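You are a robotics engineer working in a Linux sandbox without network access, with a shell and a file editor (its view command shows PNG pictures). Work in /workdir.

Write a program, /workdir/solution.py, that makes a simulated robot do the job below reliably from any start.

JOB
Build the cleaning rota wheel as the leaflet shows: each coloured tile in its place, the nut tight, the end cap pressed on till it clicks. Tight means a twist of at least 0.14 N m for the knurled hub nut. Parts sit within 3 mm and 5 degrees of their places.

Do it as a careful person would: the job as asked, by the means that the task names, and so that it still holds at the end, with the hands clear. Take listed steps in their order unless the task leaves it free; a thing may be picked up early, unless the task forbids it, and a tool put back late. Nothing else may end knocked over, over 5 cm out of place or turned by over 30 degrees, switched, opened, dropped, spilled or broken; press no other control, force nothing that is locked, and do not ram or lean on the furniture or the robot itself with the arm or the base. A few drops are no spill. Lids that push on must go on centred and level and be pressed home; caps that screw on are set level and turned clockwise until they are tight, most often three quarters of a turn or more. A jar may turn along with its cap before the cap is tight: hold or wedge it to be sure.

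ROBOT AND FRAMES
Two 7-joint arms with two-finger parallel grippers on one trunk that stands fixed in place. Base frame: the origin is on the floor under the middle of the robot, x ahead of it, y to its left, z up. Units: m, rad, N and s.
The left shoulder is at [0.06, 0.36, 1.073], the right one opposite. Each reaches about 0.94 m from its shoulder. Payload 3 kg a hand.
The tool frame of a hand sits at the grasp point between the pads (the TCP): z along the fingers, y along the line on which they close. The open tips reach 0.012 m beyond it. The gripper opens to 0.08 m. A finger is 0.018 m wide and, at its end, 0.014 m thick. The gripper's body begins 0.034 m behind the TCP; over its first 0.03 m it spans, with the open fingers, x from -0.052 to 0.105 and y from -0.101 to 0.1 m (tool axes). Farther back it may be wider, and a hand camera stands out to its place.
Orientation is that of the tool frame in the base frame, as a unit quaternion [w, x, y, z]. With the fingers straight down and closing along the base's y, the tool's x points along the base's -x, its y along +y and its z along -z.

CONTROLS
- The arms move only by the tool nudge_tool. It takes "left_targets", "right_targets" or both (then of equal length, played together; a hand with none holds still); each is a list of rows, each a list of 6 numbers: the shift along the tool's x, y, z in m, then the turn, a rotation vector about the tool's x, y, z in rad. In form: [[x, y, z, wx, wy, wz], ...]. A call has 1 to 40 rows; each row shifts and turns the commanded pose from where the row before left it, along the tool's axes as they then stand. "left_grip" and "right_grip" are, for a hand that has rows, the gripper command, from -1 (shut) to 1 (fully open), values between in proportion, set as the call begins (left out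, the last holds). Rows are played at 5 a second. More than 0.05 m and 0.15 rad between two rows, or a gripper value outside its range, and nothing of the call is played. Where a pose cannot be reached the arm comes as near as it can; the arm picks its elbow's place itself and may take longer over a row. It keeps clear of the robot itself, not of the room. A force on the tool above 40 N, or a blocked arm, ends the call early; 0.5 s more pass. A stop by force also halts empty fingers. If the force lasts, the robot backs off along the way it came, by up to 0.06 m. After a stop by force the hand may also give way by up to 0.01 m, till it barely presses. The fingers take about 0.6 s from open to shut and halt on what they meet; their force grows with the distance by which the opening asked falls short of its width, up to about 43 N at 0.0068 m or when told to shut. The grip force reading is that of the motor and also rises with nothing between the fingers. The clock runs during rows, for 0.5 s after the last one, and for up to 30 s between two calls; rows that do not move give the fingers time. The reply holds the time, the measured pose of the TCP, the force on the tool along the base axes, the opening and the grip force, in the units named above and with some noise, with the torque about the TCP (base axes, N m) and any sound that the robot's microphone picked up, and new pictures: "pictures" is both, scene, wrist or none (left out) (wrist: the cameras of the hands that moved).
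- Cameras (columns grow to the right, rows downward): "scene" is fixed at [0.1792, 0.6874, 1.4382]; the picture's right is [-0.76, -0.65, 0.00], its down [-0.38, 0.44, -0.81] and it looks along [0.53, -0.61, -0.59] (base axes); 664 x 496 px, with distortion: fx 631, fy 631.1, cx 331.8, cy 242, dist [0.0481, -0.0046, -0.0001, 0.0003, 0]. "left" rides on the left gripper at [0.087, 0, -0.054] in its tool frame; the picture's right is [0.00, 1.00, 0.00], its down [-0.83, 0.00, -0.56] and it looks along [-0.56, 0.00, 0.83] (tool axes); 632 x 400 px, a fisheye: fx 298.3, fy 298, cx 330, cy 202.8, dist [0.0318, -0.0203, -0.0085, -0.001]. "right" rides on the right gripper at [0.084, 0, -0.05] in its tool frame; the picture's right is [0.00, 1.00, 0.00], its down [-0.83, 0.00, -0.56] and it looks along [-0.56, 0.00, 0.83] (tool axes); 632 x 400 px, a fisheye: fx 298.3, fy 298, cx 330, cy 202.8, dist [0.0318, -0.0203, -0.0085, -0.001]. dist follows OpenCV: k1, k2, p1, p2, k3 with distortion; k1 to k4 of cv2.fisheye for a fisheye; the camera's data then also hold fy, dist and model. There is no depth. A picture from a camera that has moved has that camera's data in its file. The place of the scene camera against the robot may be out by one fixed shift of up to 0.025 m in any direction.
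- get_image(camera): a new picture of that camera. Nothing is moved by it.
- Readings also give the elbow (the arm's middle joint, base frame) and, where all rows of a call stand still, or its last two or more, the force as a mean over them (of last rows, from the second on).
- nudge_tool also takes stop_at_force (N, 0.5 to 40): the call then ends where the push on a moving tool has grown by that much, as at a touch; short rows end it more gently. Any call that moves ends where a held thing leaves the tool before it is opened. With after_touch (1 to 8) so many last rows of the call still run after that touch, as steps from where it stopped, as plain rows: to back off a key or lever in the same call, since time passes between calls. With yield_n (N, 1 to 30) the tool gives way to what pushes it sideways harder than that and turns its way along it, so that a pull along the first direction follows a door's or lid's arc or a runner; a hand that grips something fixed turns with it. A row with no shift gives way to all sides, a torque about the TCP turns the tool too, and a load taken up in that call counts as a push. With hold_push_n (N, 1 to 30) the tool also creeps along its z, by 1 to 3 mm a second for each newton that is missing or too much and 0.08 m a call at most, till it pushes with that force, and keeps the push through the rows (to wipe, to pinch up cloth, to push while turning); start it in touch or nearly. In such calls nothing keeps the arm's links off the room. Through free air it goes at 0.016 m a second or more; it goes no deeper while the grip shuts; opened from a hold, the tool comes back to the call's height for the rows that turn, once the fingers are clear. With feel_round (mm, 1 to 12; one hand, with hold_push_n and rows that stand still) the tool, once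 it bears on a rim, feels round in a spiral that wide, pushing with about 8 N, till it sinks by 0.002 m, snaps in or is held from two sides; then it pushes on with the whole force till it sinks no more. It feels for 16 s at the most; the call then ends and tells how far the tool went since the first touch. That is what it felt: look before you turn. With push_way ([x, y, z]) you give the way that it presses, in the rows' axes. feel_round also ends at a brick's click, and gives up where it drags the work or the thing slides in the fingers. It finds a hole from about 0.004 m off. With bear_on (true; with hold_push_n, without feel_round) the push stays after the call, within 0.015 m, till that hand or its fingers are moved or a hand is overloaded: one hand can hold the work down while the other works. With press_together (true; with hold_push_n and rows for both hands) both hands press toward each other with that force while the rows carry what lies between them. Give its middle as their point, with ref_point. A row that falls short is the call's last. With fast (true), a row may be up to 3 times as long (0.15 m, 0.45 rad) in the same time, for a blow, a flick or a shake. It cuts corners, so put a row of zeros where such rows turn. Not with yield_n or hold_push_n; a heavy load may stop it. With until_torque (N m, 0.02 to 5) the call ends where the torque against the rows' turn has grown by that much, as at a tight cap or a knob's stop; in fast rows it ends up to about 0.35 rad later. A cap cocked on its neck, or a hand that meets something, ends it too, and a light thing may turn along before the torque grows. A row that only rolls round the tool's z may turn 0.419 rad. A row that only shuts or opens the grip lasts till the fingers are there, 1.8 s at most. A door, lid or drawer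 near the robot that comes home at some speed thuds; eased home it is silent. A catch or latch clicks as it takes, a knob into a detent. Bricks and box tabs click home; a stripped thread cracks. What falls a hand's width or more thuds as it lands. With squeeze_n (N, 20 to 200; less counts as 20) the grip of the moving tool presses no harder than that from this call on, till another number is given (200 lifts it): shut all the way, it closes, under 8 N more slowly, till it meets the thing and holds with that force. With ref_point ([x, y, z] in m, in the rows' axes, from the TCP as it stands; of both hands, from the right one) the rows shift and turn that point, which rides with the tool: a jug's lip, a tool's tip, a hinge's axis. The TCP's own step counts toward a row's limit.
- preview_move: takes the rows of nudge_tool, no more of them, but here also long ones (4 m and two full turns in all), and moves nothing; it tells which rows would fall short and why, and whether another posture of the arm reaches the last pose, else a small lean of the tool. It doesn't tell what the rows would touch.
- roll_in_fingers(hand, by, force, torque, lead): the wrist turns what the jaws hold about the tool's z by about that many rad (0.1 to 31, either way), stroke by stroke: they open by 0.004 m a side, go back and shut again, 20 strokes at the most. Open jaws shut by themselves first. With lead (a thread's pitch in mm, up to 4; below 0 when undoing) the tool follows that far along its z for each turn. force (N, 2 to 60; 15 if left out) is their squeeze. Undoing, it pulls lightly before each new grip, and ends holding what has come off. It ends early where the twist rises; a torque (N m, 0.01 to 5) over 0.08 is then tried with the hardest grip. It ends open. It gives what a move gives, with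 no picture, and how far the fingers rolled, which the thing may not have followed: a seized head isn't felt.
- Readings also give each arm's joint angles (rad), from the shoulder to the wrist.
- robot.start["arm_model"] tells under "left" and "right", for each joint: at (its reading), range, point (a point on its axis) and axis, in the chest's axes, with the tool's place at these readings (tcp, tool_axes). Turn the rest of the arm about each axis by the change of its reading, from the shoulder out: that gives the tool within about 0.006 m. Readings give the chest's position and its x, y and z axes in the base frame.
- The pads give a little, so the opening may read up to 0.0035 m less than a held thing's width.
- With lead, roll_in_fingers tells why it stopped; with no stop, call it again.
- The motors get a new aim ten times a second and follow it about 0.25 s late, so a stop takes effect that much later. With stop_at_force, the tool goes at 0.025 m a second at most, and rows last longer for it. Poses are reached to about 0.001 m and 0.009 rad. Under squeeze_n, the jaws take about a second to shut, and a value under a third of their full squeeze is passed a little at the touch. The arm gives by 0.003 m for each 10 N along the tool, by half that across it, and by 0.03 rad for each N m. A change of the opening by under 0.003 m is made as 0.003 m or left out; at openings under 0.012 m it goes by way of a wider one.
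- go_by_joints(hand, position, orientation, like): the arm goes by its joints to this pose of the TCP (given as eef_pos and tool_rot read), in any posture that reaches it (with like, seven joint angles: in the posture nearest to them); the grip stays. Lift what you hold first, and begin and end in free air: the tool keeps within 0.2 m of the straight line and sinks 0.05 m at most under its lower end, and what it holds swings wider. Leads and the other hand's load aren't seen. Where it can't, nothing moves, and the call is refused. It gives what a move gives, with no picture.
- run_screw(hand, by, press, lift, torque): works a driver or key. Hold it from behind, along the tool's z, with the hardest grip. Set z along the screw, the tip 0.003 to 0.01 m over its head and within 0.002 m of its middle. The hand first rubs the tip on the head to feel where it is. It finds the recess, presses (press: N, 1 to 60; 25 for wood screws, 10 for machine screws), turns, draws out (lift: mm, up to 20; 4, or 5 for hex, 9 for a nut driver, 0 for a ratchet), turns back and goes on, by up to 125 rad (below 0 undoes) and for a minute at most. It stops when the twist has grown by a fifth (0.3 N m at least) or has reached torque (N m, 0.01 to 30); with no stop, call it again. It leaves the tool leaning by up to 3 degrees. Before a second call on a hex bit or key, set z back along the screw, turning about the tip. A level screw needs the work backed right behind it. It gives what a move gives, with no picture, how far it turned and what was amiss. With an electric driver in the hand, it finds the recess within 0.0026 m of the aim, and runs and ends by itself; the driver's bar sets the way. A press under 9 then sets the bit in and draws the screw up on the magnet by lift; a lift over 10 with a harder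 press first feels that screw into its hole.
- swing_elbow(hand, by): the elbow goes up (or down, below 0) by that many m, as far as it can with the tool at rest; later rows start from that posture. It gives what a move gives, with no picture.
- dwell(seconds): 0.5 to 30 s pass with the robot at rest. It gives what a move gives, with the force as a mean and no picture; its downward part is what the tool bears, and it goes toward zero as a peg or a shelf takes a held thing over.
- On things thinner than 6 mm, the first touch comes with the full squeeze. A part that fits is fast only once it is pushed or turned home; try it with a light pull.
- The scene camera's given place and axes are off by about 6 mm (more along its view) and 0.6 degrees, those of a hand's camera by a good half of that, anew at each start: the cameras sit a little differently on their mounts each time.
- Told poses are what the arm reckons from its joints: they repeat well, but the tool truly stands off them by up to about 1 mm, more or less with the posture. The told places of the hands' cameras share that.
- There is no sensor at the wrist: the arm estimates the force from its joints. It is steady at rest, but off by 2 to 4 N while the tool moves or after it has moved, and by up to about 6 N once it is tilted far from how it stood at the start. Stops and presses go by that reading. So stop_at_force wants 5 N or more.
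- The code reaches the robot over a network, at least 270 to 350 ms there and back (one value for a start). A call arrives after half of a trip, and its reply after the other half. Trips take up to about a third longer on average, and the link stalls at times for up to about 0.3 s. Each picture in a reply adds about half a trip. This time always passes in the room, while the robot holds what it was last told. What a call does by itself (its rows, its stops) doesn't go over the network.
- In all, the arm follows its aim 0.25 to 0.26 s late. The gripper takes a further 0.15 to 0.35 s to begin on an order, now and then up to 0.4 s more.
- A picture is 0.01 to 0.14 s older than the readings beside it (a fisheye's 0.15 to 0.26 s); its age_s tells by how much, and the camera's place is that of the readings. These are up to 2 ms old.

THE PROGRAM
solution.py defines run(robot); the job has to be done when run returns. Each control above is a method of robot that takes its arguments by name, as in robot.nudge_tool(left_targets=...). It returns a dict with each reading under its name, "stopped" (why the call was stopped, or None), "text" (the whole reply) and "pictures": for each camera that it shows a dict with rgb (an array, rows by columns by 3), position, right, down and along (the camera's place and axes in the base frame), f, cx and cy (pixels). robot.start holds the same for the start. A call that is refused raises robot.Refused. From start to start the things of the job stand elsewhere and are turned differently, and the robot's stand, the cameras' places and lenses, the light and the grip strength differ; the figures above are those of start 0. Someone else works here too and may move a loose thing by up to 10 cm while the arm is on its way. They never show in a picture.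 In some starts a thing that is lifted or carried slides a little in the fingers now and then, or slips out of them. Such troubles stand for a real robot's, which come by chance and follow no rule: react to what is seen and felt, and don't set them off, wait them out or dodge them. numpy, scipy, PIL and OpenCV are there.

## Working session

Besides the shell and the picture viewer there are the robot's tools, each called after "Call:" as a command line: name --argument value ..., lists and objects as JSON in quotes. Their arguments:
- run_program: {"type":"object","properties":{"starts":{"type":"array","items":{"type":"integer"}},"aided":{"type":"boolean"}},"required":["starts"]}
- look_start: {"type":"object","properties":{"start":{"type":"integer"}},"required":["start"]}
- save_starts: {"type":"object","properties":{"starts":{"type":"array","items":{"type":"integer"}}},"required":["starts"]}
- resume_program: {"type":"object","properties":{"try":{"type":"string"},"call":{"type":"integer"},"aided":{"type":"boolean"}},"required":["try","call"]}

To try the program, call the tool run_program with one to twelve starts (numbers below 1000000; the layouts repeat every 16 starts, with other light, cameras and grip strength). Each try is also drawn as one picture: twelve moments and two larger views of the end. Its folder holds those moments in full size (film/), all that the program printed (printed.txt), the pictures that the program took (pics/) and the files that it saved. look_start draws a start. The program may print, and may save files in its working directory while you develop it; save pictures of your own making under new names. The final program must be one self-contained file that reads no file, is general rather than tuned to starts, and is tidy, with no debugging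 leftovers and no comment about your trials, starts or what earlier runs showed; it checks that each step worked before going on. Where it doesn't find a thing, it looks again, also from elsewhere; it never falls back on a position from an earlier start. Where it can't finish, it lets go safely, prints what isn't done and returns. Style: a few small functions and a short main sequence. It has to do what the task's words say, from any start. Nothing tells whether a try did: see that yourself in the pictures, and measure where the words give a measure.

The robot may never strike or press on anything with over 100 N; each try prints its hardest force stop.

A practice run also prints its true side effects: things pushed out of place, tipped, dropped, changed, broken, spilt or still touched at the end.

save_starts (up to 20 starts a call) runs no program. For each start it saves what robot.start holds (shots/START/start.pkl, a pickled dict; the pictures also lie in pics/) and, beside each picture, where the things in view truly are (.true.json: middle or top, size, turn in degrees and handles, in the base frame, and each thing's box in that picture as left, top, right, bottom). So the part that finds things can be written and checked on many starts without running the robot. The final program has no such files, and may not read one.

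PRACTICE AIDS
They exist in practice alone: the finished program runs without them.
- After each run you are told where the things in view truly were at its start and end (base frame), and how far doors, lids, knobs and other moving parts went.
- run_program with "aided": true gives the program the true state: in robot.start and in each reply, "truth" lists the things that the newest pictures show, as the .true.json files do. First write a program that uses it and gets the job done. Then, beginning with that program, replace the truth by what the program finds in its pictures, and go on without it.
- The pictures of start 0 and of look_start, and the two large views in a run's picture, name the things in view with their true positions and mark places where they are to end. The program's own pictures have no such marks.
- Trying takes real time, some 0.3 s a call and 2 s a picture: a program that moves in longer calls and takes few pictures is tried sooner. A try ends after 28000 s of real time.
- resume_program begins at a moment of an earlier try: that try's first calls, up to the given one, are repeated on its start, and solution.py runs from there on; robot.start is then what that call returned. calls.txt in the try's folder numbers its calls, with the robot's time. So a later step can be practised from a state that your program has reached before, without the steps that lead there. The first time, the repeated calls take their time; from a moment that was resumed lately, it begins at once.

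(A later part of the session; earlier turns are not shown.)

```bash
cd /workdir; ls; ls dev; wc -l dev/p*.py; cat dev/p1_model.py
```

```text
__pycache__
dev
pics
runs
shots
solution.py
start0
base.py
build.sh
cam.py
colours.py
embed.py
fit.pkl
fitbase.py
fv.py
hook.py
iktest.py
kin.py
main.py
old
p1_model.py
p2_vision.py
p3_arm.py
p4_job.py
showfit.py
study.py
t_find.py
t_geo.py
t_plan.py
t_shape.py
t_sil.py
  290 dev/p1_model.py
  242 dev/p2_vision.py
  177 dev/p3_arm.py
  652 dev/p4_job.py
 1361 total
"""Builds the cleaning rota wheel as its leaflet shows.

Poses are 4x4 matrices in the robot's base frame. A waypoint is (x, y, z, aim, lean, roll): the
fingers point down, leaning toward the heading `aim`, with the hand's camera on the upper side.
"""
import itertools

import cv2
import numpy as np
from scipy.optimize import differential_evolution, least_squares
from scipy.spatial import ConvexHull
from scipy.spatial.transform import Rotation

DEG = np.pi / 180
TABLE = 0.74                                   # height of the table's top
TABLE_X, TABLE_Y = (0.50, 1.06), (-0.55, 0.62)  # the stretch of it that is searched; a wall bounds the right
PLATE, RIB, POST = 0.014, 0.0198, 0.101        # heights on the rota base
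SHOULDER = 0.073                               # where the post widens below its thread
NUT_LOOSE, NUT_TIGHT, PITCH = 0.081, 0.0735, 1.25   # the nut's height where the thread takes it and when tight; mm a turn
TORQUE = 0.3                                   # N m: twice what counts as tight
NEAR = np.array([0.67, 0.05])                  # with its post here, all of the base is in reach
FARTHEST = 0.755                               # up to this x the hands reach the post from above


class Trouble(Exception):
    """A step did not work."""


# ---------------------------------------------------------------- geometry

def frame(shift=(0, 0, 0), turn=(0, 0, 0)):
    pose = np.eye(4)
    pose[:3, :3], pose[:3, 3] = Rotation.from_rotvec(turn).as_matrix(), shift
    return pose


def twist(pose):
    """Shift and rotation vector of a pose."""
    return np.r_[pose[:3, 3], Rotation.from_matrix(pose[:3, :3]).as_rotvec()]


def between(first, second):
    return np.linalg.inv(first) @ second


def moved(pose, points):
    return np.asarray(points) @ pose[:3, :3].T + pose[:3, 3]


def raised(pose, height):
    return frame((0, 0, height)) @ pose


def heading(pose):
    return np.arctan2(pose[1, 0], pose[0, 0])


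def tilt(pose):
    return np.arccos(np.clip(pose[2, 2], -1, 1))


def near(first, second, shift, turn):
    change = twist(between(first, second))
    return np.linalg.norm(change[:3]) < shift and np.linalg.norm(change[3:]) < turn


def levelled(pose):
    return frame(pose[:3, 3], (0, 0, heading(pose)))


def toward(angle):
    return np.array([np.cos(angle), np.sin(angle), 0.0])


def wrapped(angle):
    return (angle + np.pi) % (2 * np.pi) - np.pi


def tool_pose(waypoint):
    """The tool's pose at a waypoint, or its poses at an array of them."""
    waypoint = np.asarray(waypoint, float)
    turn = Rotation.from_euler("ZYX", waypoint[..., 3:].reshape(-1, 3) * (1, -1, 1)).as_matrix()
    pose = np.tile(np.eye(4), (len(turn), 1, 1))
    pose[:, :3, :3], pose[:, :3, 3] = turn * (1, -1, -1), waypoint[..., :3].reshape(-1, 3)
    return pose.reshape(waypoint.shape[:-1] + (4, 4))


def as_waypoint(pose):
    return np.r_[pose[:3, 3], Rotation.from_matrix(pose[:3, :3] * (1, -1, -1)).as_euler("ZYX") * (1, -1, 1)]


def filled_in(route, step=0.02, turn=0.1):
    """The waypoints of a route, with more between them."""
    points = [np.asarray(route[0], float)]
    for start, end in zip(route, route[1:]):
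        change = np.subtract(end, start)
        count = max(np.linalg.norm(change[:3]) / step, np.abs(change[3:]).sum() / turn, 1)
        points.extend(np.linspace(start, end, int(np.ceil(count)) + 1)[1:])
    return np.array(points)


def circle(radius, count=36):
    return np.array([radius * toward(a)[:2] for a in np.arange(count) * 2 * np.pi / count])


def rectangle(x0, x1, y0, y1):
    return np.array([(x0, y0), (x1, y0), (x1, y1), (x0, y1)])


def at_height(outline, z):
    return np.c_[outline, np.full(len(outline), z)]


def prism(outline, low, high):
    """A convex solid, as the planes that bound it."""
    hull = ConvexHull(np.r_[at_height(outline, low), at_height(outline, high)])
    return np.unique(hull.equations.round(7), axis=0)


def placed(pose, solids):
    return [planes @ np.linalg.inv(pose) for planes in solids]


def distance(solids, points):
    """About how far each point lies outside the solids."""
    return np.min([(points @ planes[:, :3].T + planes[:, 3]).max(1) for planes in solids], axis=0)


def hidden(eye, points, solids, margin):
    """Which points a solid covers, seen from the eye."""
    covered = np.zeros(len(points), bool)
    for planes in solids:
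        near = planes[:, :3] @ eye + planes[:, 3] - margin
        far = points @ planes[:, :3].T + planes[:, 3] - margin
        crossing = near / (near - far + 1e-12)
        enters = np.where(near > far, crossing, 0).max(1).clip(0)
        leaves = np.where(near < far, crossing, 1).min(1).clip(None, 1)
        covered |= enters < leaves
    return covered


def rim(outline, z, spacing, inward=False):
    """Points along the edge of a level face, each with the way that leads off the face."""
    rows = []
    for start, end in zip(outline, np.roll(outline, -1, axis=0)):
        length = np.linalg.norm(end - start)
        out = (end - start)[::-1] * (1, -1) / length * (-1 if inward else 1)
        count = max(1, int(length / spacing))
        rows += [(*(start + (end - start) * (i + 0.5) / count), z, *out, 0) for i in range(count)]
    return np.array(rows)


def surface(outline, z, spacing=0.005):
    """Points all over a level face."""
    low, high = outline.min(0), outline.max(0)
    grid = at_height(np.mgrid[low[0]:high[0]:spacing, low[1]:high[1]:spacing].reshape(2, -1).T, z)
    return np.r_[grid[distance([prism(outline, z - 1, z + 1)], grid) < 0], rim(outline, z, spacing / 2)[:, :3]]


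def hand_shapes(opening):
    """Palm, wrist, the block on the hand's back, fingers and camera, as prisms in the tool frame."""
    half = opening / 2
    shapes = [(rectangle(-0.021, 0.021, -0.101, 0.101), -0.06, -0.034),
              (rectangle(-0.030, 0.030, -0.104, 0.104), -0.12, -0.06),
              (circle(0.06, 8), -0.2, -0.105),
              (rectangle(-0.052, 0, -0.018, 0.018), -0.08, -0.045)]
    for side in (-1, 1):
        shapes += [(rectangle(-0.009, 0.009, side * half, side * (half + 0.014)), -0.034, 0.012),
                   (rectangle(-0.011, 0.011, side * half, side * (half + 0.026)), -0.034, -0.012)]
    return shapes + [(rectangle(0, 0.07, -0.008, 0.008), -0.096, -0.07),
                     (rectangle(0.068, 0.106, -0.017, 0.017), -0.085, -0.046)]


def hand_solids(opening):
    return [prism(*shape) for shape in hand_shapes(opening)]


def hand_bottom(waypoint, opening):
    """The height of the hand's lowest corner."""
    corners = np.vstack([at_height(outline, end) for outline, _, end in hand_shapes(opening)])
    return moved(tool_pose(waypoint), corners)[:, 2].min()


# ---------------------------------------------------------------- the kit

# Print that repeats round a part: how often, the bearing of one mark, its radii, and whether it is light (1) or dark (-1)
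SPOKES = (6, 30 * DEG, np.r_[0.027:0.034:0.001, 0.06:0.064:0.001], -1)
WEEKS = (4, 0, np.linspace(0.019, 0.025, 7), 1)


class Part:
    """A part of the kit. Its frame lies in the middle of its underside; `seat` is its place on the base."""

    def __init__(self, name, colour, tiers, seat=None, bore=0.0, marks=None):
        self.name, self.colour, self.seat, self.marks = name, colour, seat, marks
        self.outline, self.face = tiers[0]
        self.is_tile = len(self.outline) == 4
        self.height = tiers[-1][1]
        self.grip_depth = self.height - (tiers[0][1] if len(tiers) > 1 else 0)
        self.width, self.radius = np.ptp(tiers[-1][0][:, 0]), np.linalg.norm(self.outline, axis=1).max()
        self.solids = [prism(outline, 0, top) for outline, top in tiers]
        self.points = np.vstack([surface(outline, top) for outline, top in tiers])
        self.corners = np.vstack([at_height(outline, z) for outline, top in tiers for z in (0, top)])
        self.edges = rim(self.outline, self.face, 0.003)
        if bore:
            self.edges = np.r_[self.edges, rim(circle(bore, 16), self.height, 1, inward=True)]
        self.turns = range(0, 360, 8) if self.is_tile else [0]   # the headings in which it is sought
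        self.mottled = []                                        # where its colour tells nothing
        self.domed = False                                       # closed on top, which blends into its side
        self.pose, self.done = None, False

    def middle(self, pose):
        return moved(pose, (0, 0, self.height / 2))

    def pose_about(self, middle, turn):
        return frame(middle, turn) @ frame((0, 0, -self.height / 2))

    def contour(self, eye):
        """The edges that show to an eye in the part's frame."""
        edges = self.edges.copy()
        if self.domed:
            edges[np.sum(edges[:, 3:] * (eye - edges[:, :3]), axis=1) > 0, 2] = 0
        return edges


def make_tile(name, colour, bearing):
    outline = np.array([(-0.0221, -0.0323), (0.0221, -0.0578), (0.0221, 0.0578), (-0.0221, 0.0323)])
    seat = frame(0.08225 * toward(bearing * DEG) + (0, 0, PLATE), (0, 0, bearing * DEG))
    return Part(name + " tile", colour, [(outline, 0.016)], seat)


def make_ring(name, colour, tiers, seat, bore=0.00435, marks=None):
    tiers = [(circle(radius), top) for radius, top in tiers]
    return Part(name, colour, tiers, frame((0, 0, seat)), bore, marks)


def make_cap():
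    cap = make_ring("end cap", (4, 12, 0.3), [(0.009, 0.0155)], 0.093, bore=0)
    cap.domed = True
    return cap


def make_base():
    """The base's frame lies under its post, with x leading away from the label."""
    plate, label = rectangle(-0.138, 0.114, -0.13, 0.13), rectangle(-0.135, -0.115, -0.121, 0.121)
    base = Part("base", (38, 9, 0.25), [(plate, PLATE)])
    hexagon = circle(1 / np.cos(30 * DEG), 6)[::-1, ::-1]
    edges = [rim(plate, PLATE, 0.008), rim(label, PLATE, 0.008, inward=True)]
    edges[0] = edges[0][(edges[0][:, 3] < 0.5) | (np.abs(edges[0][:, 1]) > 0.07)]
    for apothem, inward in (0.0558, True), (0.0595, False), (0.105, True), (0.1086, False):
        edges.append(rim(hexagon * apothem, RIB, 0.008, inward))
    spoke = rim(rectangle(0.073, 0.12, -0.0013, 0.0013), RIB, 0.008)
    spoke = spoke[spoke[:, 3] == 0]
    for bearing in np.arange(30, 360, 60) * DEG:
        edges.append(moved(frame(turn=(0, 0, bearing)), spoke.reshape(-1, 3)).reshape(-1, 6))
    base.edges = np.vstack(edges)
    ribs = base.edges[base.edges[:, 2] > PLATE, :3]
    post = [at_height(circle(0.004, 6), z) for z in np.linspace(PLATE, POST, 20)]
    base.points = np.vstack([base.points, ribs, *post])
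    base.solids.append(prism(circle(0.004, 8), 0, POST))
    base.turns, base.mottled = range(-42, 43, 3), [prism(hexagon * 0.1086, -1, 1), prism(label, -1, 1)]
    return base


def make_leaflet():
    """The leaflet leans back from its lower edge, in the middle of which its frame lies."""
    leaflet = Part("leaflet", "white", [(rectangle(0, 0.018, -0.21, 0.21), 0.004)])
    leaflet.turns, leaflet.mottled = range(-30, 31, 2), [prism(rectangle(0.018, 0.1, -0.3, 0.3), -1, 1)]
    leaflet.points = np.array([(0.45 * z, y, z) for y in np.linspace(-0.215, 0.215, 44) for z in np.arange(0, 0.27, 0.01)])
    leaflet.solids = [np.array([(-0.91, 0, 0.41, 0), (0, -1, 0, -0.21), (0, 1, 0, -0.21), (1, 0, 0, -0.2)])]
    return leaflet


def make_kit():
    """The parts in the leaflet's order. A colour is (hue, its spread, least saturation), white or black."""
    return dict(
        blue=make_tile("blue", (221, 20, 0.35), 300),
        yellow=make_tile("yellow", (56, 12, 0.45), 240),
        red=make_tile("red", (4, 12, 0.3), 180),
        purple=make_tile("purple", (282, 22, 0.25), 120),
        green=make_tile("green", (123, 22, 0.25), 60),
        orange=make_tile("orange", (28, 11, 0.68), 0),
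        spacer=make_ring("spacer bush", "white", [(0.0193, 0.018)], PLATE),
        wheel=make_ring("room number wheel", "white", [(0.067, 0.005), (0.0175, 0.019)], 0.032, marks=SPOKES),
        disc=make_ring("week disc", (175, 18, 0.35), [(0.0274, 0.012)], 0.051, marks=WEEKS),
        collar=make_ring("brass collar", (42, 12, 0.58), [(0.01325, 0.010)], 0.063),
        nut=make_ring("hub nut", "black", [(0.0159, 0.016)], NUT_LOOSE),
        cap=make_cap())
```

```bash
cd /workdir; cat dev/p2_vision.py
```

```text
# ---------------------------------------------------------------- seeing

class View:
    """A picture from a hand's camera."""

    def __init__(self, picture, arm):
        self.picture, self.arm, self.tool = picture, arm, arm.pose
        self.rgb = picture["rgb"].astype(np.float32)
        axes = Rotation.from_matrix(np.array([picture[axis] for axis in ("right", "down", "along")]).T)
        self.told = frame(picture["position"], axes.as_rotvec())
        self.hand = placed(arm.pose, hand_solids(arm.opening)[:-2])

    @property
    def camera(self):
        return self.told @ self.arm.mount_error

    def pixels(self, points):
        lens, seen = self.picture, moved(np.linalg.inv(self.camera), points)
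        across = np.hypot(seen[..., 0], seen[..., 1]) + 1e-12
        angle = np.arctan2(across, seen[..., 2]).clip(0, 1.3)
        scale = angle * np.polyval([*lens["dist"][::-1], 1], angle ** 2) / across
        return seen[..., :2] * scale[..., None] * (lens["f"], lens["fy"]) + (lens["cx"], lens["cy"])

    def colours(self, pixels):
        pixels = np.atleast_2d(pixels).astype(np.float32)
        return cv2.remap(self.rgb, pixels[..., 0], pixels[..., 1], cv2.INTER_CUBIC)

    def shows(self, points, solids=()):
        """Which points lie in the picture, and not behind the hand or one of the solids."""
        pixels, eye = self.pixels(points), self.camera[:3, 3]
        shown = np.all((pixels > 4) & (pixels < np.subtract(self.rgb.shape[1::-1], 5)), axis=1)
        shown &= np.linalg.norm(pixels - (self.picture["cx"], self.picture["cy"]), axis=1) < 1.04 * self.picture["f"]
        shown[shown] = ~hidden(eye, points[shown], [*self.hand, *solids], 0.0015)
        return shown


def table_grid(z, step):
    x, y = np.mgrid[TABLE_X[0]:TABLE_X[1]:step, TABLE_Y[0]:TABLE_Y[1]:step]
    return np.dstack([x, y, np.full_like(x, z)])


def table_grey(view):
    points = table_grid(TABLE, 0.01)[:38].reshape(-1, 3)
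    colours = view.colours(view.pixels(points[view.shows(points)])[None])[0]
    return np.median(colours[np.argsort(np.ptp(colours, axis=1) / (colours.max(1) + 1))[:len(colours) // 2]], axis=0)


def likeness(view, grid, colour):
    """How well the picture has a colour, from 0 to 1, at the points of a level grid."""
    balanced = (view.colours(view.pixels(grid)).clip(1) / table_grey(view)).astype(np.float32)
    hue, saturation, value = cv2.split(cv2.cvtColor(cv2.blur(balanced, (2, 2), anchor=(0, 0)), cv2.COLOR_RGB2HSV))
    if colour == "white":
        return ((value - 1.2) / 0.5).clip(0, 1) * ((0.3 - saturation) / 0.1).clip(0, 1)
    if colour == "black":
        size = int(0.05 / (grid[1, 0, 0] - grid[0, 0, 0]))
        around = cv2.morphologyEx(value, cv2.MORPH_CLOSE, np.ones((size, size)))
        return ((0.7 - value / around) / 0.2).clip(0, 1) * ((0.7 - value) / 0.2).clip(0, 1)
    middle, spread, least = colour
    off = np.abs((hue - middle + 180) % 360 - 180) / spread
    return ((1.3 - off) / 0.5).clip(0, 1) * ((saturation - least) / 0.1 + 0.5).clip(0, 1) * (value > 0.35)


def stencil(part, turn, step):
    """Masks of a part's face and of a band round it, as they lie in a grid."""
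    reach = int((part.radius + 0.012) / step)
    cells = np.mgrid[-reach:reach + 1, -reach:reach + 1].reshape(2, -1).T * step
    local = moved(frame(turn=(0, 0, -turn)), at_height(cells, 0))
    outside = distance([prism(part.outline, -1, 1)], local)
    face, band = outside < -0.001, (outside > 0.003) & (outside < 0.011)
    plain = distance(part.mottled, local) > 0 if part.mottled else True
    return [(mask / mask.sum()).reshape(2 * reach + 1, -1).astype(np.float32) for mask in (face & plain, band & plain)]


def guesses(view, part, solids, rest=TABLE):
    """The likeliest poses of a part that lies flat at the height `rest`, from its colour and outline."""
    step = 0.003 if part.mottled else 0.002
    grid = table_grid(rest + part.face * (1 if part.colour == "white" else 0.6), step)
    shown = view.shows(grid.reshape(-1, 3), solids).reshape(grid.shape[:2]).astype(np.float32)
    alike = (likeness(view, grid, part.colour) * shown).astype(np.float32)
    scores = []
    for turn in part.turns:
        face, band = stencil(part, turn * DEG, step)
        inside, outside, seen = (cv2.filter2D(image, -1, mask, borderType=cv2.BORDER_CONSTANT)
                                 for image, mask in ((alike, face), (alike, band), (shown, face)))
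        scores.append(inside / seen.clip(0.85) - outside)
    best, turn = np.max(scores, axis=0), np.take(part.turns, np.argmax(scores, axis=0))
    for _ in range(3):
        cell = np.unravel_index(best.argmax(), best.shape)
        if best[cell] < 0.3:
            return
        yield frame((*grid[cell][:2], rest), (0, 0, turn[cell] * DEG))
        best[np.linalg.norm(grid - grid[cell], axis=2) < 0.02] = 0


def face_colours(view, edges, pose):
    """The colour of a face just inside each of its edges: one hue, but lit or shaded as the picture shows."""
    samples = view.colours(view.pixels(moved(pose, edges[:, :3] - 0.003 * edges[:, 3:]))[None])[0]
    usual = np.median(samples, axis=0)
    nearest = np.linalg.norm(edges[:, None, :3] - edges[:, :3], axis=2).argsort(1)[:, :7]
    return np.outer(np.median((samples.sum(1) / (usual.sum() + 1))[nearest], axis=1).clip(0.2, 1.6), usual)


def find_edges(view, edges, pose, inside, reach):
    """Seeks the picture's edges up to `reach` pixels across the expected ones, leaving the colour `inside`."""
    points, out = edges[:, :3], edges[:, 3:]
    pixels = view.pixels(moved(pose, points))
    along = view.pixels(moved(pose, points + 1e-4 * np.cross((0, 0, 1), out))) - pixels
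    along /= np.linalg.norm(along, axis=1, keepdims=True)
    across = along[:, ::-1] * (1, -1)
    across *= np.sign(np.sum(across * (view.pixels(moved(pose, points + 1e-4 * out)) - pixels), axis=1))[:, None]
    offsets = np.arange(-round(reach) - 2.5, round(reach) + 2.6, 0.5)
    line = pixels[:, None] + offsets[:, None] * across[:, None]
    colours = np.mean([view.colours(line + side * along[:, None]) for side in (-1.5, -0.5, 0.5, 1.5)], axis=0)
    slope = colours[:, 5:-3] - colours[:, 3:-5]
    if inside is None:
        strength, weight = -slope @ (0.6, 0.4, 0), 1
    else:
        unlike = np.linalg.norm(colours - inside[:, None], axis=2) / (np.linalg.norm(inside, axis=1)[:, None] + 20)
        strength = np.linalg.norm(slope, axis=2)
        weight = np.exp(-(unlike[:, :-8] / 0.35) ** 2) * (unlike[:, 8:] > unlike[:, :-8])
    peak = (strength >= np.roll(strength, 1, axis=1)) & (strength > np.roll(strength, -1, axis=1))
    score = (strength * weight * peak * np.exp(-0.5 * (offsets[4:-4] / reach) ** 2))[:, 1:-1]
    row, best = np.arange(len(edges)), score.argmax(1) + 1
    before, top, after = (strength[row, best + shift] for shift in (-1, 0, 1))
    offset = offsets[4 + best] + 0.25 * (before - after) / np.minimum(before - 2 * top + after, -1e-6)
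    return pixels + offset[:, None] * across, across, score.max(1) > 4


def fit(view, part, start, spread, solids=(), about=None, search=0.006):
    """Refines a part's pose on its edges. `spread` tells how far it may be off, along and about the axes of
    the frame `about` (its own if none). Returns the pose and the share of its edges that bear it out."""
    about = start if about is None else about
    local, spread, state = between(about, start), np.r_[spread, 0.2], np.zeros(7)

    def pose_at(values):
        return about @ frame(values[:3], values[3:6]) @ local

    first = np.clip(search * view.picture["f"] / np.linalg.norm(view.camera[:3, 3] - start[:3, 3]), 3, 16)
    for reach in first, first * 0.7, max(first * 0.4, 2.5), 2, 2:
        pose = pose_at(state)
        edges = part.contour(between(pose, view.camera)[:3, 3])
        edges = edges[view.shows(moved(pose, edges[:, :3]), solids)]
        if part.name == "base" and reach > 5:
            edges = edges[edges[:, 2] < RIB]
        if len(edges) < 12:
            return start, 0.0
        inside = None if part.name == "base" else face_colours(view, edges, pose)
        pixels, across, found = find_edges(view, edges, pose, inside, reach)

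        def misses(values):
            return np.sum((view.pixels(moved(pose_at(values), edges[:, :3])) - pixels) * across, axis=1) + values[6]

        slopes = np.array([misses(state + nudge) - misses(state) for nudge in np.diag(spread) * 1e-3]).T * 1e3
        for scale in np.array([0.6, 0.3, 0.2, 0.15]) * reach:
            miss = misses(state)
            weight = found / (scale ** 2 + miss ** 2) * 0.5
            normal = slopes.T @ (slopes * weight[:, None]) + np.eye(7)
            state = state - spread * np.linalg.solve(normal, slopes.T @ (miss * weight) + state / spread)
    share = np.sum(found & (np.abs(misses(state)) < 0.7)) / max(len(edges), min(0.4 * len(part.edges), 80))
    return pose_at(state), share


ON_TABLE = (0.006, 0.006, 0.0004, 0.002, 0.002, 0.1)
ANYHOW = (0.006, 0.006, 0.006, 0.05, 0.05, 0.1)
ON_POST = (0.0005, 0.0005, 0.006, 0.01, 0.01, 0.1)
IN_HAND = (0.003, 0.001, 0.002, 0.01, 0.03, 0.02)


def search(view, part, solids, spread=ON_TABLE, rest=TABLE):
    """The best fit of a part anywhere in a picture."""
    best = None, 0.0
    for guess in guesses(view, part, solids, rest):
        best = max(best, fit(view, part, guess, spread, solids), key=lambda result: result[1])
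        if best[1] > 0.9:
            break
    return best


class Silhouette:
    """Where a picture has a part's colour, as seen on a level patch round a point."""

    def __init__(self, view, part, point, solids):
        self.part, self.eye, self.step = part, view.camera[:3, 3], (part.radius + 0.025) / 70
        x, y = np.mgrid[-70:71, -70:71] * self.step
        self.patch = np.dstack([x, y, np.full_like(x, 0.003)]) + point
        self.shown = view.shows(self.patch.reshape(-1, 3), solids).reshape(x.shape)
        self.alike = likeness(view, self.patch, part.colour) * self.shown

    def drawn(self, points):
        """The cells of the patch that the hull of the points covers."""
        rays, origin = points - self.eye, self.patch[0, 0]
        cells = (self.eye + rays * (origin[2] - self.eye[2]) / rays[:, 2:] - origin)[:, 1::-1] / self.step
        hull = cv2.convexHull((cells * 16).astype(np.int32))
        return cv2.fillConvexPoly(np.zeros(self.shown.shape, np.uint8), hull, 1, shift=4) > 0

    def match(self, pose):
        """How well the part in this pose would cover that colour, from 0 to 1."""
        covered = self.drawn(moved(pose, self.part.corners)) & self.shown
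        if self.part.domed and (self.eye - pose[:3, 3]) @ pose[:3, 2] < 0:
            covered &= ~self.drawn(moved(pose, self.part.corners[:36] * 0.42))
        both = self.alike[covered].sum()
        return both / (np.count_nonzero(covered) + self.alike.sum() - both + 50)


def rough_pose(views, part, solids):
    """The level pose, at any height, that agrees best with the part's colour in all pictures; None if none does."""
    best, least = None, 0.15
    for view, height in itertools.product(views, (0, 0.016, 0.034, 0.055, SHOULDER, 0.093)):
        for pose in guesses(view, part, solids, TABLE + height):
            match = np.mean([Silhouette(other, part, part.middle(pose), solids).match(pose) for other in views])
            if match > least:
                best, least = pose, match
    return best


def free_pose(views, part, rough, solids):
    """The pose near a rough one, tilted in any way, that agrees best with the part's colour in all pictures."""
    def pose_at(values):
        turn = frame(turn=(*values[3:5], 0)) @ frame(turn=(0, 0, heading(rough) + values[5] * part.is_tile))
        return part.pose_about(part.middle(rough) + values[:3], twist(turn)[3:])

    silhouettes = [Silhouette(view, part, part.middle(rough), solids) for view in views]
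    tipped = np.pi if part.domed else 0.6 if part.radius > 0.05 else 1.7
    bounds = [(-most, most) for most in (0.012, 0.012, 0.016, tipped, tipped, 0.3)]
    result = differential_evolution(lambda values: -np.mean([each.match(pose_at(values)) for each in silhouettes]),
                                    bounds, maxiter=50, tol=0.002, polish=False, seed=0)
    return pose_at(result.x), -result.fun


def by_print(view, part, pose):
    """A round part's pose, turned by the least angle that matches its print, if it has any."""
    if part.marks is None:
        return pose
    count, bearing, radii, sign = part.marks
    rings = moved(pose, np.array([at_height(circle(radius, 360), part.face) for radius in radii]))
    shade = view.colours(view.pixels(rings)) @ (0.7, 0.3, 0) + 1
    ground = np.median([np.roll(shade, shift, axis=1) for shift in range(-40, 41, 4)], axis=0)
    ink = (sign * (shade / ground - 1) - 0.1).clip(0, 0.5) * view.shows(rings.reshape(-1, 3)).reshape(shade.shape)
    turn = np.angle(ink.sum(0) @ np.exp(1j * count * (np.arange(360) * DEG - bearing))) / count
    return pose @ frame(turn=(0, 0, turn))
```

```bash
cd /workdir; cat dev/p3_arm.py
```

```text
# ---------------------------------------------------------------- moving

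FREE_AIR = TABLE + 0.19   # the fingertips clear everything on the table from here up


class Chain:
    """An arm's kinematics, for many postures at once."""

    def __init__(self, model, chest, lane):
        self.lane = lane   # the span of y that is free for the elbow, the wrist and the hand
        self.zero, (self.low, self.high) = np.array(model["at"]), np.array(model["range"]).T
        self.points, self.axes = np.add(model["point"], chest), np.array(model["axis"])
        self.tcp, self.turn = np.add(model["tcp"], chest), np.array(model["tool_axes"]).T
        self.mirror = np.sign(self.axes[0, 2])

    def forward(self, joints):
        turn, shift, points, axes = np.eye(3)[None], np.zeros((len(joints), 3)), [], []
        for point, axis, change in zip(self.points, self.axes, (joints - self.zero).T):
            points.append(turn @ point + shift)
            axes.append(np.broadcast_to(turn @ axis, shift.shape))
            turn = turn @ Rotation.from_rotvec(np.outer(change, axis)).as_matrix()
            shift = points[-1] - turn @ point
        return turn @ self.tcp + shift, turn @ self.turn, np.stack(points, 1), np.stack(axes, 1)

    def step(self, joints, goals, damping):
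        """One least-motion step toward the goals; also the miss before it and the joints' places."""
        tcp, turn, points, axes = self.forward(joints)
        spin = Rotation.from_matrix(goals[:, :3, :3] @ turn.transpose(0, 2, 1)).as_rotvec()
        miss = np.c_[goals[:, :3, 3] - tcp, 0.3 * spin]
        slopes = np.concatenate([np.cross(axes, tcp[:, None] - points), 0.3 * axes], 2)
        change = (slopes @ np.linalg.solve(slopes.transpose(0, 2, 1) @ slopes + damping * np.eye(6), miss[..., None]))
        change = change[..., 0] / (np.abs(change).max(1) / 0.4).clip(1)
        return (joints + change).clip(self.low, self.high), np.linalg.norm(miss, axis=1), points

    def postures(self, waypoints, wrist):
        """Elbow-up postures for the waypoints, begun from the angles `wrist` of the last joint."""
        reach = waypoints[:, :2] - self.points[0, :2]
        joints = np.tile([0, 0.7, 0, 1.5, 0, 0.9, 0], (len(waypoints), 1))
        joints[:, 0], joints[:, 6] = self.mirror * np.arctan2(reach[:, 1], reach[:, 0]), wrist
        for damping in [1e-2] * 8 + [1e-3] * 8 + [1e-4] * 4:
            joints = self.step(joints, tool_pose(waypoints), damping)[0]
        return joints

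    def strain(self, joints, routes):
        """How near the arm comes to its limits and to the sides of its lane along routes; infinite if it cannot follow."""
        worst, joints = np.zeros(len(routes)), joints.copy()
        for leg in range(routes.shape[1] - 1):
            change = routes[:, leg + 1] - routes[:, leg]
            for share in np.linspace(0, 1, int(np.abs(change / np.repeat((0.05, 0.25), 3)).max()) + 2)[1:]:
                live = np.flatnonzero(np.isfinite(worst))
                if len(live):
                    goals = tool_pose(routes[live, leg] + share * change[live])
                    for _ in range(3):
                        joints[live], miss, points = self.step(joints[live], goals, 1e-4)
                    worst[live] = np.maximum(worst[live], self.unease(joints[live], miss, points))
        return worst

    def unease(self, joints, miss, points):
        room = np.minimum(joints - self.low, self.high - joints).min(1)
        stretch = np.linalg.norm(points[:, 5] - points[:, 0], axis=1)
        aside = np.minimum(points[:, 3:, 1] - self.lane[0], self.lane[1] - points[:, 3:, 1]).min(1)
        cost = (((0.35 - room) / 0.15).clip(0) ** 2 + ((stretch - 0.69) / 0.012).clip(0) ** 2
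                + ((0.045 - aside) / 0.02).clip(0) ** 2 + joints[:, 2] ** 2 + 0.2 * joints[:, 4] ** 2)
        able = (miss < 0.002) & (room > 0.1) & (stretch < 0.716) & (aside > 0) & (joints[:, 3] > 0.5)
        return np.where(able, cost, np.inf)

    def rate(self, routes):
        """For each route the best posture to begin it in, and its strain."""
        if not routes:
            return [], []
        routes = np.array(routes, float)
        begins = np.array([self.postures(routes[:, 0], wrist) for wrist in (-2.6, -0.8, 1.0)])
        strains = np.array([self.strain(joints, routes) for joints in begins])
        return begins[strains.argmin(0), np.arange(len(routes))], strains.min(0)


class Arm:
    """One arm with its gripper and camera."""

    def __init__(self, robot, side):
        self.robot, self.side = robot, side
        lane, home = ((-0.13, 0.75), (0.42, 0.52)) if side == "left" else ((TABLE_Y[0] + 0.125, 0.28), (0.4, -0.36))
        self.chain = Chain(robot.start["arm_model"][side], robot.start["chest position"], lane)
        self.shoulder = self.chain.points[0]
        self.home = np.array([*home, TABLE + 0.3, np.pi, 0, 0])
        self.mount_error, self.parked, self.heard = np.eye(4), False, ""
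        self.read(robot.start)

    def read(self, reply):
        w, x, y, z = reply[self.side + "_tool_rot"]
        self.pose = frame(reply[self.side + "_eef_pos"], Rotation.from_quat((x, y, z, w)).as_rotvec())
        self.joints = np.array(reply[self.side + "_joint angles"])
        self.opening, self.force = reply[self.side + "_opening"], np.array(reply[self.side + "_force"])
        self.reply, self.heard = reply, self.heard + str(reply.get("heard") or "")
        return reply["stopped"]

    def bearing(self, point):
        """The heading from the shoulder to a point."""
        return np.arctan2(point[1] - self.shoulder[1], point[0] - self.shoulder[0])

    def span(self, pose):
        """How far from the shoulder a pose lies, seen from above."""
        return np.linalg.norm(pose[:2, 3] - self.shoulder[:2])

    def nudge(self, rows, opening=None, **options):
        if opening is not None:
            options[self.side + "_grip"] = float(np.clip(opening / 0.04 - 1, -1, 1))
        options[self.side + "_targets"] = np.array(rows, float).tolist()
        return self.read(self.robot.nudge_tool(**options))

    def grip(self, opening):
        return self.nudge(np.zeros((1, 6)), opening)

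    def look(self):
        self.nudge(np.zeros((1, 6)), pictures="wrist")
        return View(self.reply["pictures"][self.side], self)

    def through(self, poses, **options):
        """Moves the tool through poses that lie near each other. Returns why it stopped early, if it did."""
        for first in range(0, len(poses), 40):
            some = [self.pose, *poses[first:first + 40]]
            stopped = self.nudge([twist(between(a, b)) for a, b in zip(some, some[1:])], **options)
            if stopped:
                return stopped
        return None

    def move(self, goal, step=0.025, **options):
        change = twist(between(self.pose, goal))
        count = int(max(np.linalg.norm(change[:3]) / step, np.linalg.norm(change[3:]) / 0.1)) + 1
        return self.through([self.pose @ frame(*(change * (i + 1) / count).reshape(2, 3)) for i in range(count)],
                            **options)

    def follow(self, route):
        poses = tool_pose(filled_in(route, 0.025))
        if not near(self.pose, poses[0], 0.01, 0.03):
            self.move(poses[0], 0.01)
        return self.through(poses[1:])

    def settle(self, goal, point):
        """Goes to a pose until a point that rides with the tool is there, as far as the joints' grain allows."""
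        for attempt in range(5):
            stopped = self.move(goal, 0.01, stop_at_force=10)
            miss = moved(self.pose, point) - moved(goal, point)
            if stopped or np.linalg.norm(miss[:2]) < 0.0004 + 0.0001 * attempt:
                return stopped
        return None

    def feel_down(self):
        """Feels round for the way on, and sinks as far as it leads."""
        self.nudge(np.zeros((3, 6)), hold_push_n=5, feel_round=2, push_way=(-self.pose[2, :3]).tolist())

    def rise(self, height):
        if self.pose[2, 3] < height - 0.002:
            self.move(raised(self.pose, height - self.pose[2, 3]))

    def travel(self, waypoint, joints=None):
        """Takes the empty hand to a waypoint by way of free air. False if it cannot get there."""
        above = np.r_[waypoint[:2], max(waypoint[2], FREE_AIR), waypoint[3:]]
        if joints is None:
            (joints,), (strain,) = self.chain.rate([[above, waypoint]])
            if np.isinf(strain):
                return False
        self.rise(FREE_AIR)
        x, y, z, w = Rotation.from_matrix(tool_pose(above)[:3, :3]).as_quat().tolist()
        try:
            stopped = self.read(self.robot.go_by_joints(hand=self.side, position=above[:3].tolist(),
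                                                        orientation=[w, x, y, z], like=joints.tolist()))
        except self.robot.Refused:
            return False
        self.parked = False
        return not stopped and (above[2] == waypoint[2] or not self.move(tool_pose(waypoint)))

    def park(self):
        if not self.parked:
            self.parked = self.travel(self.home)
```

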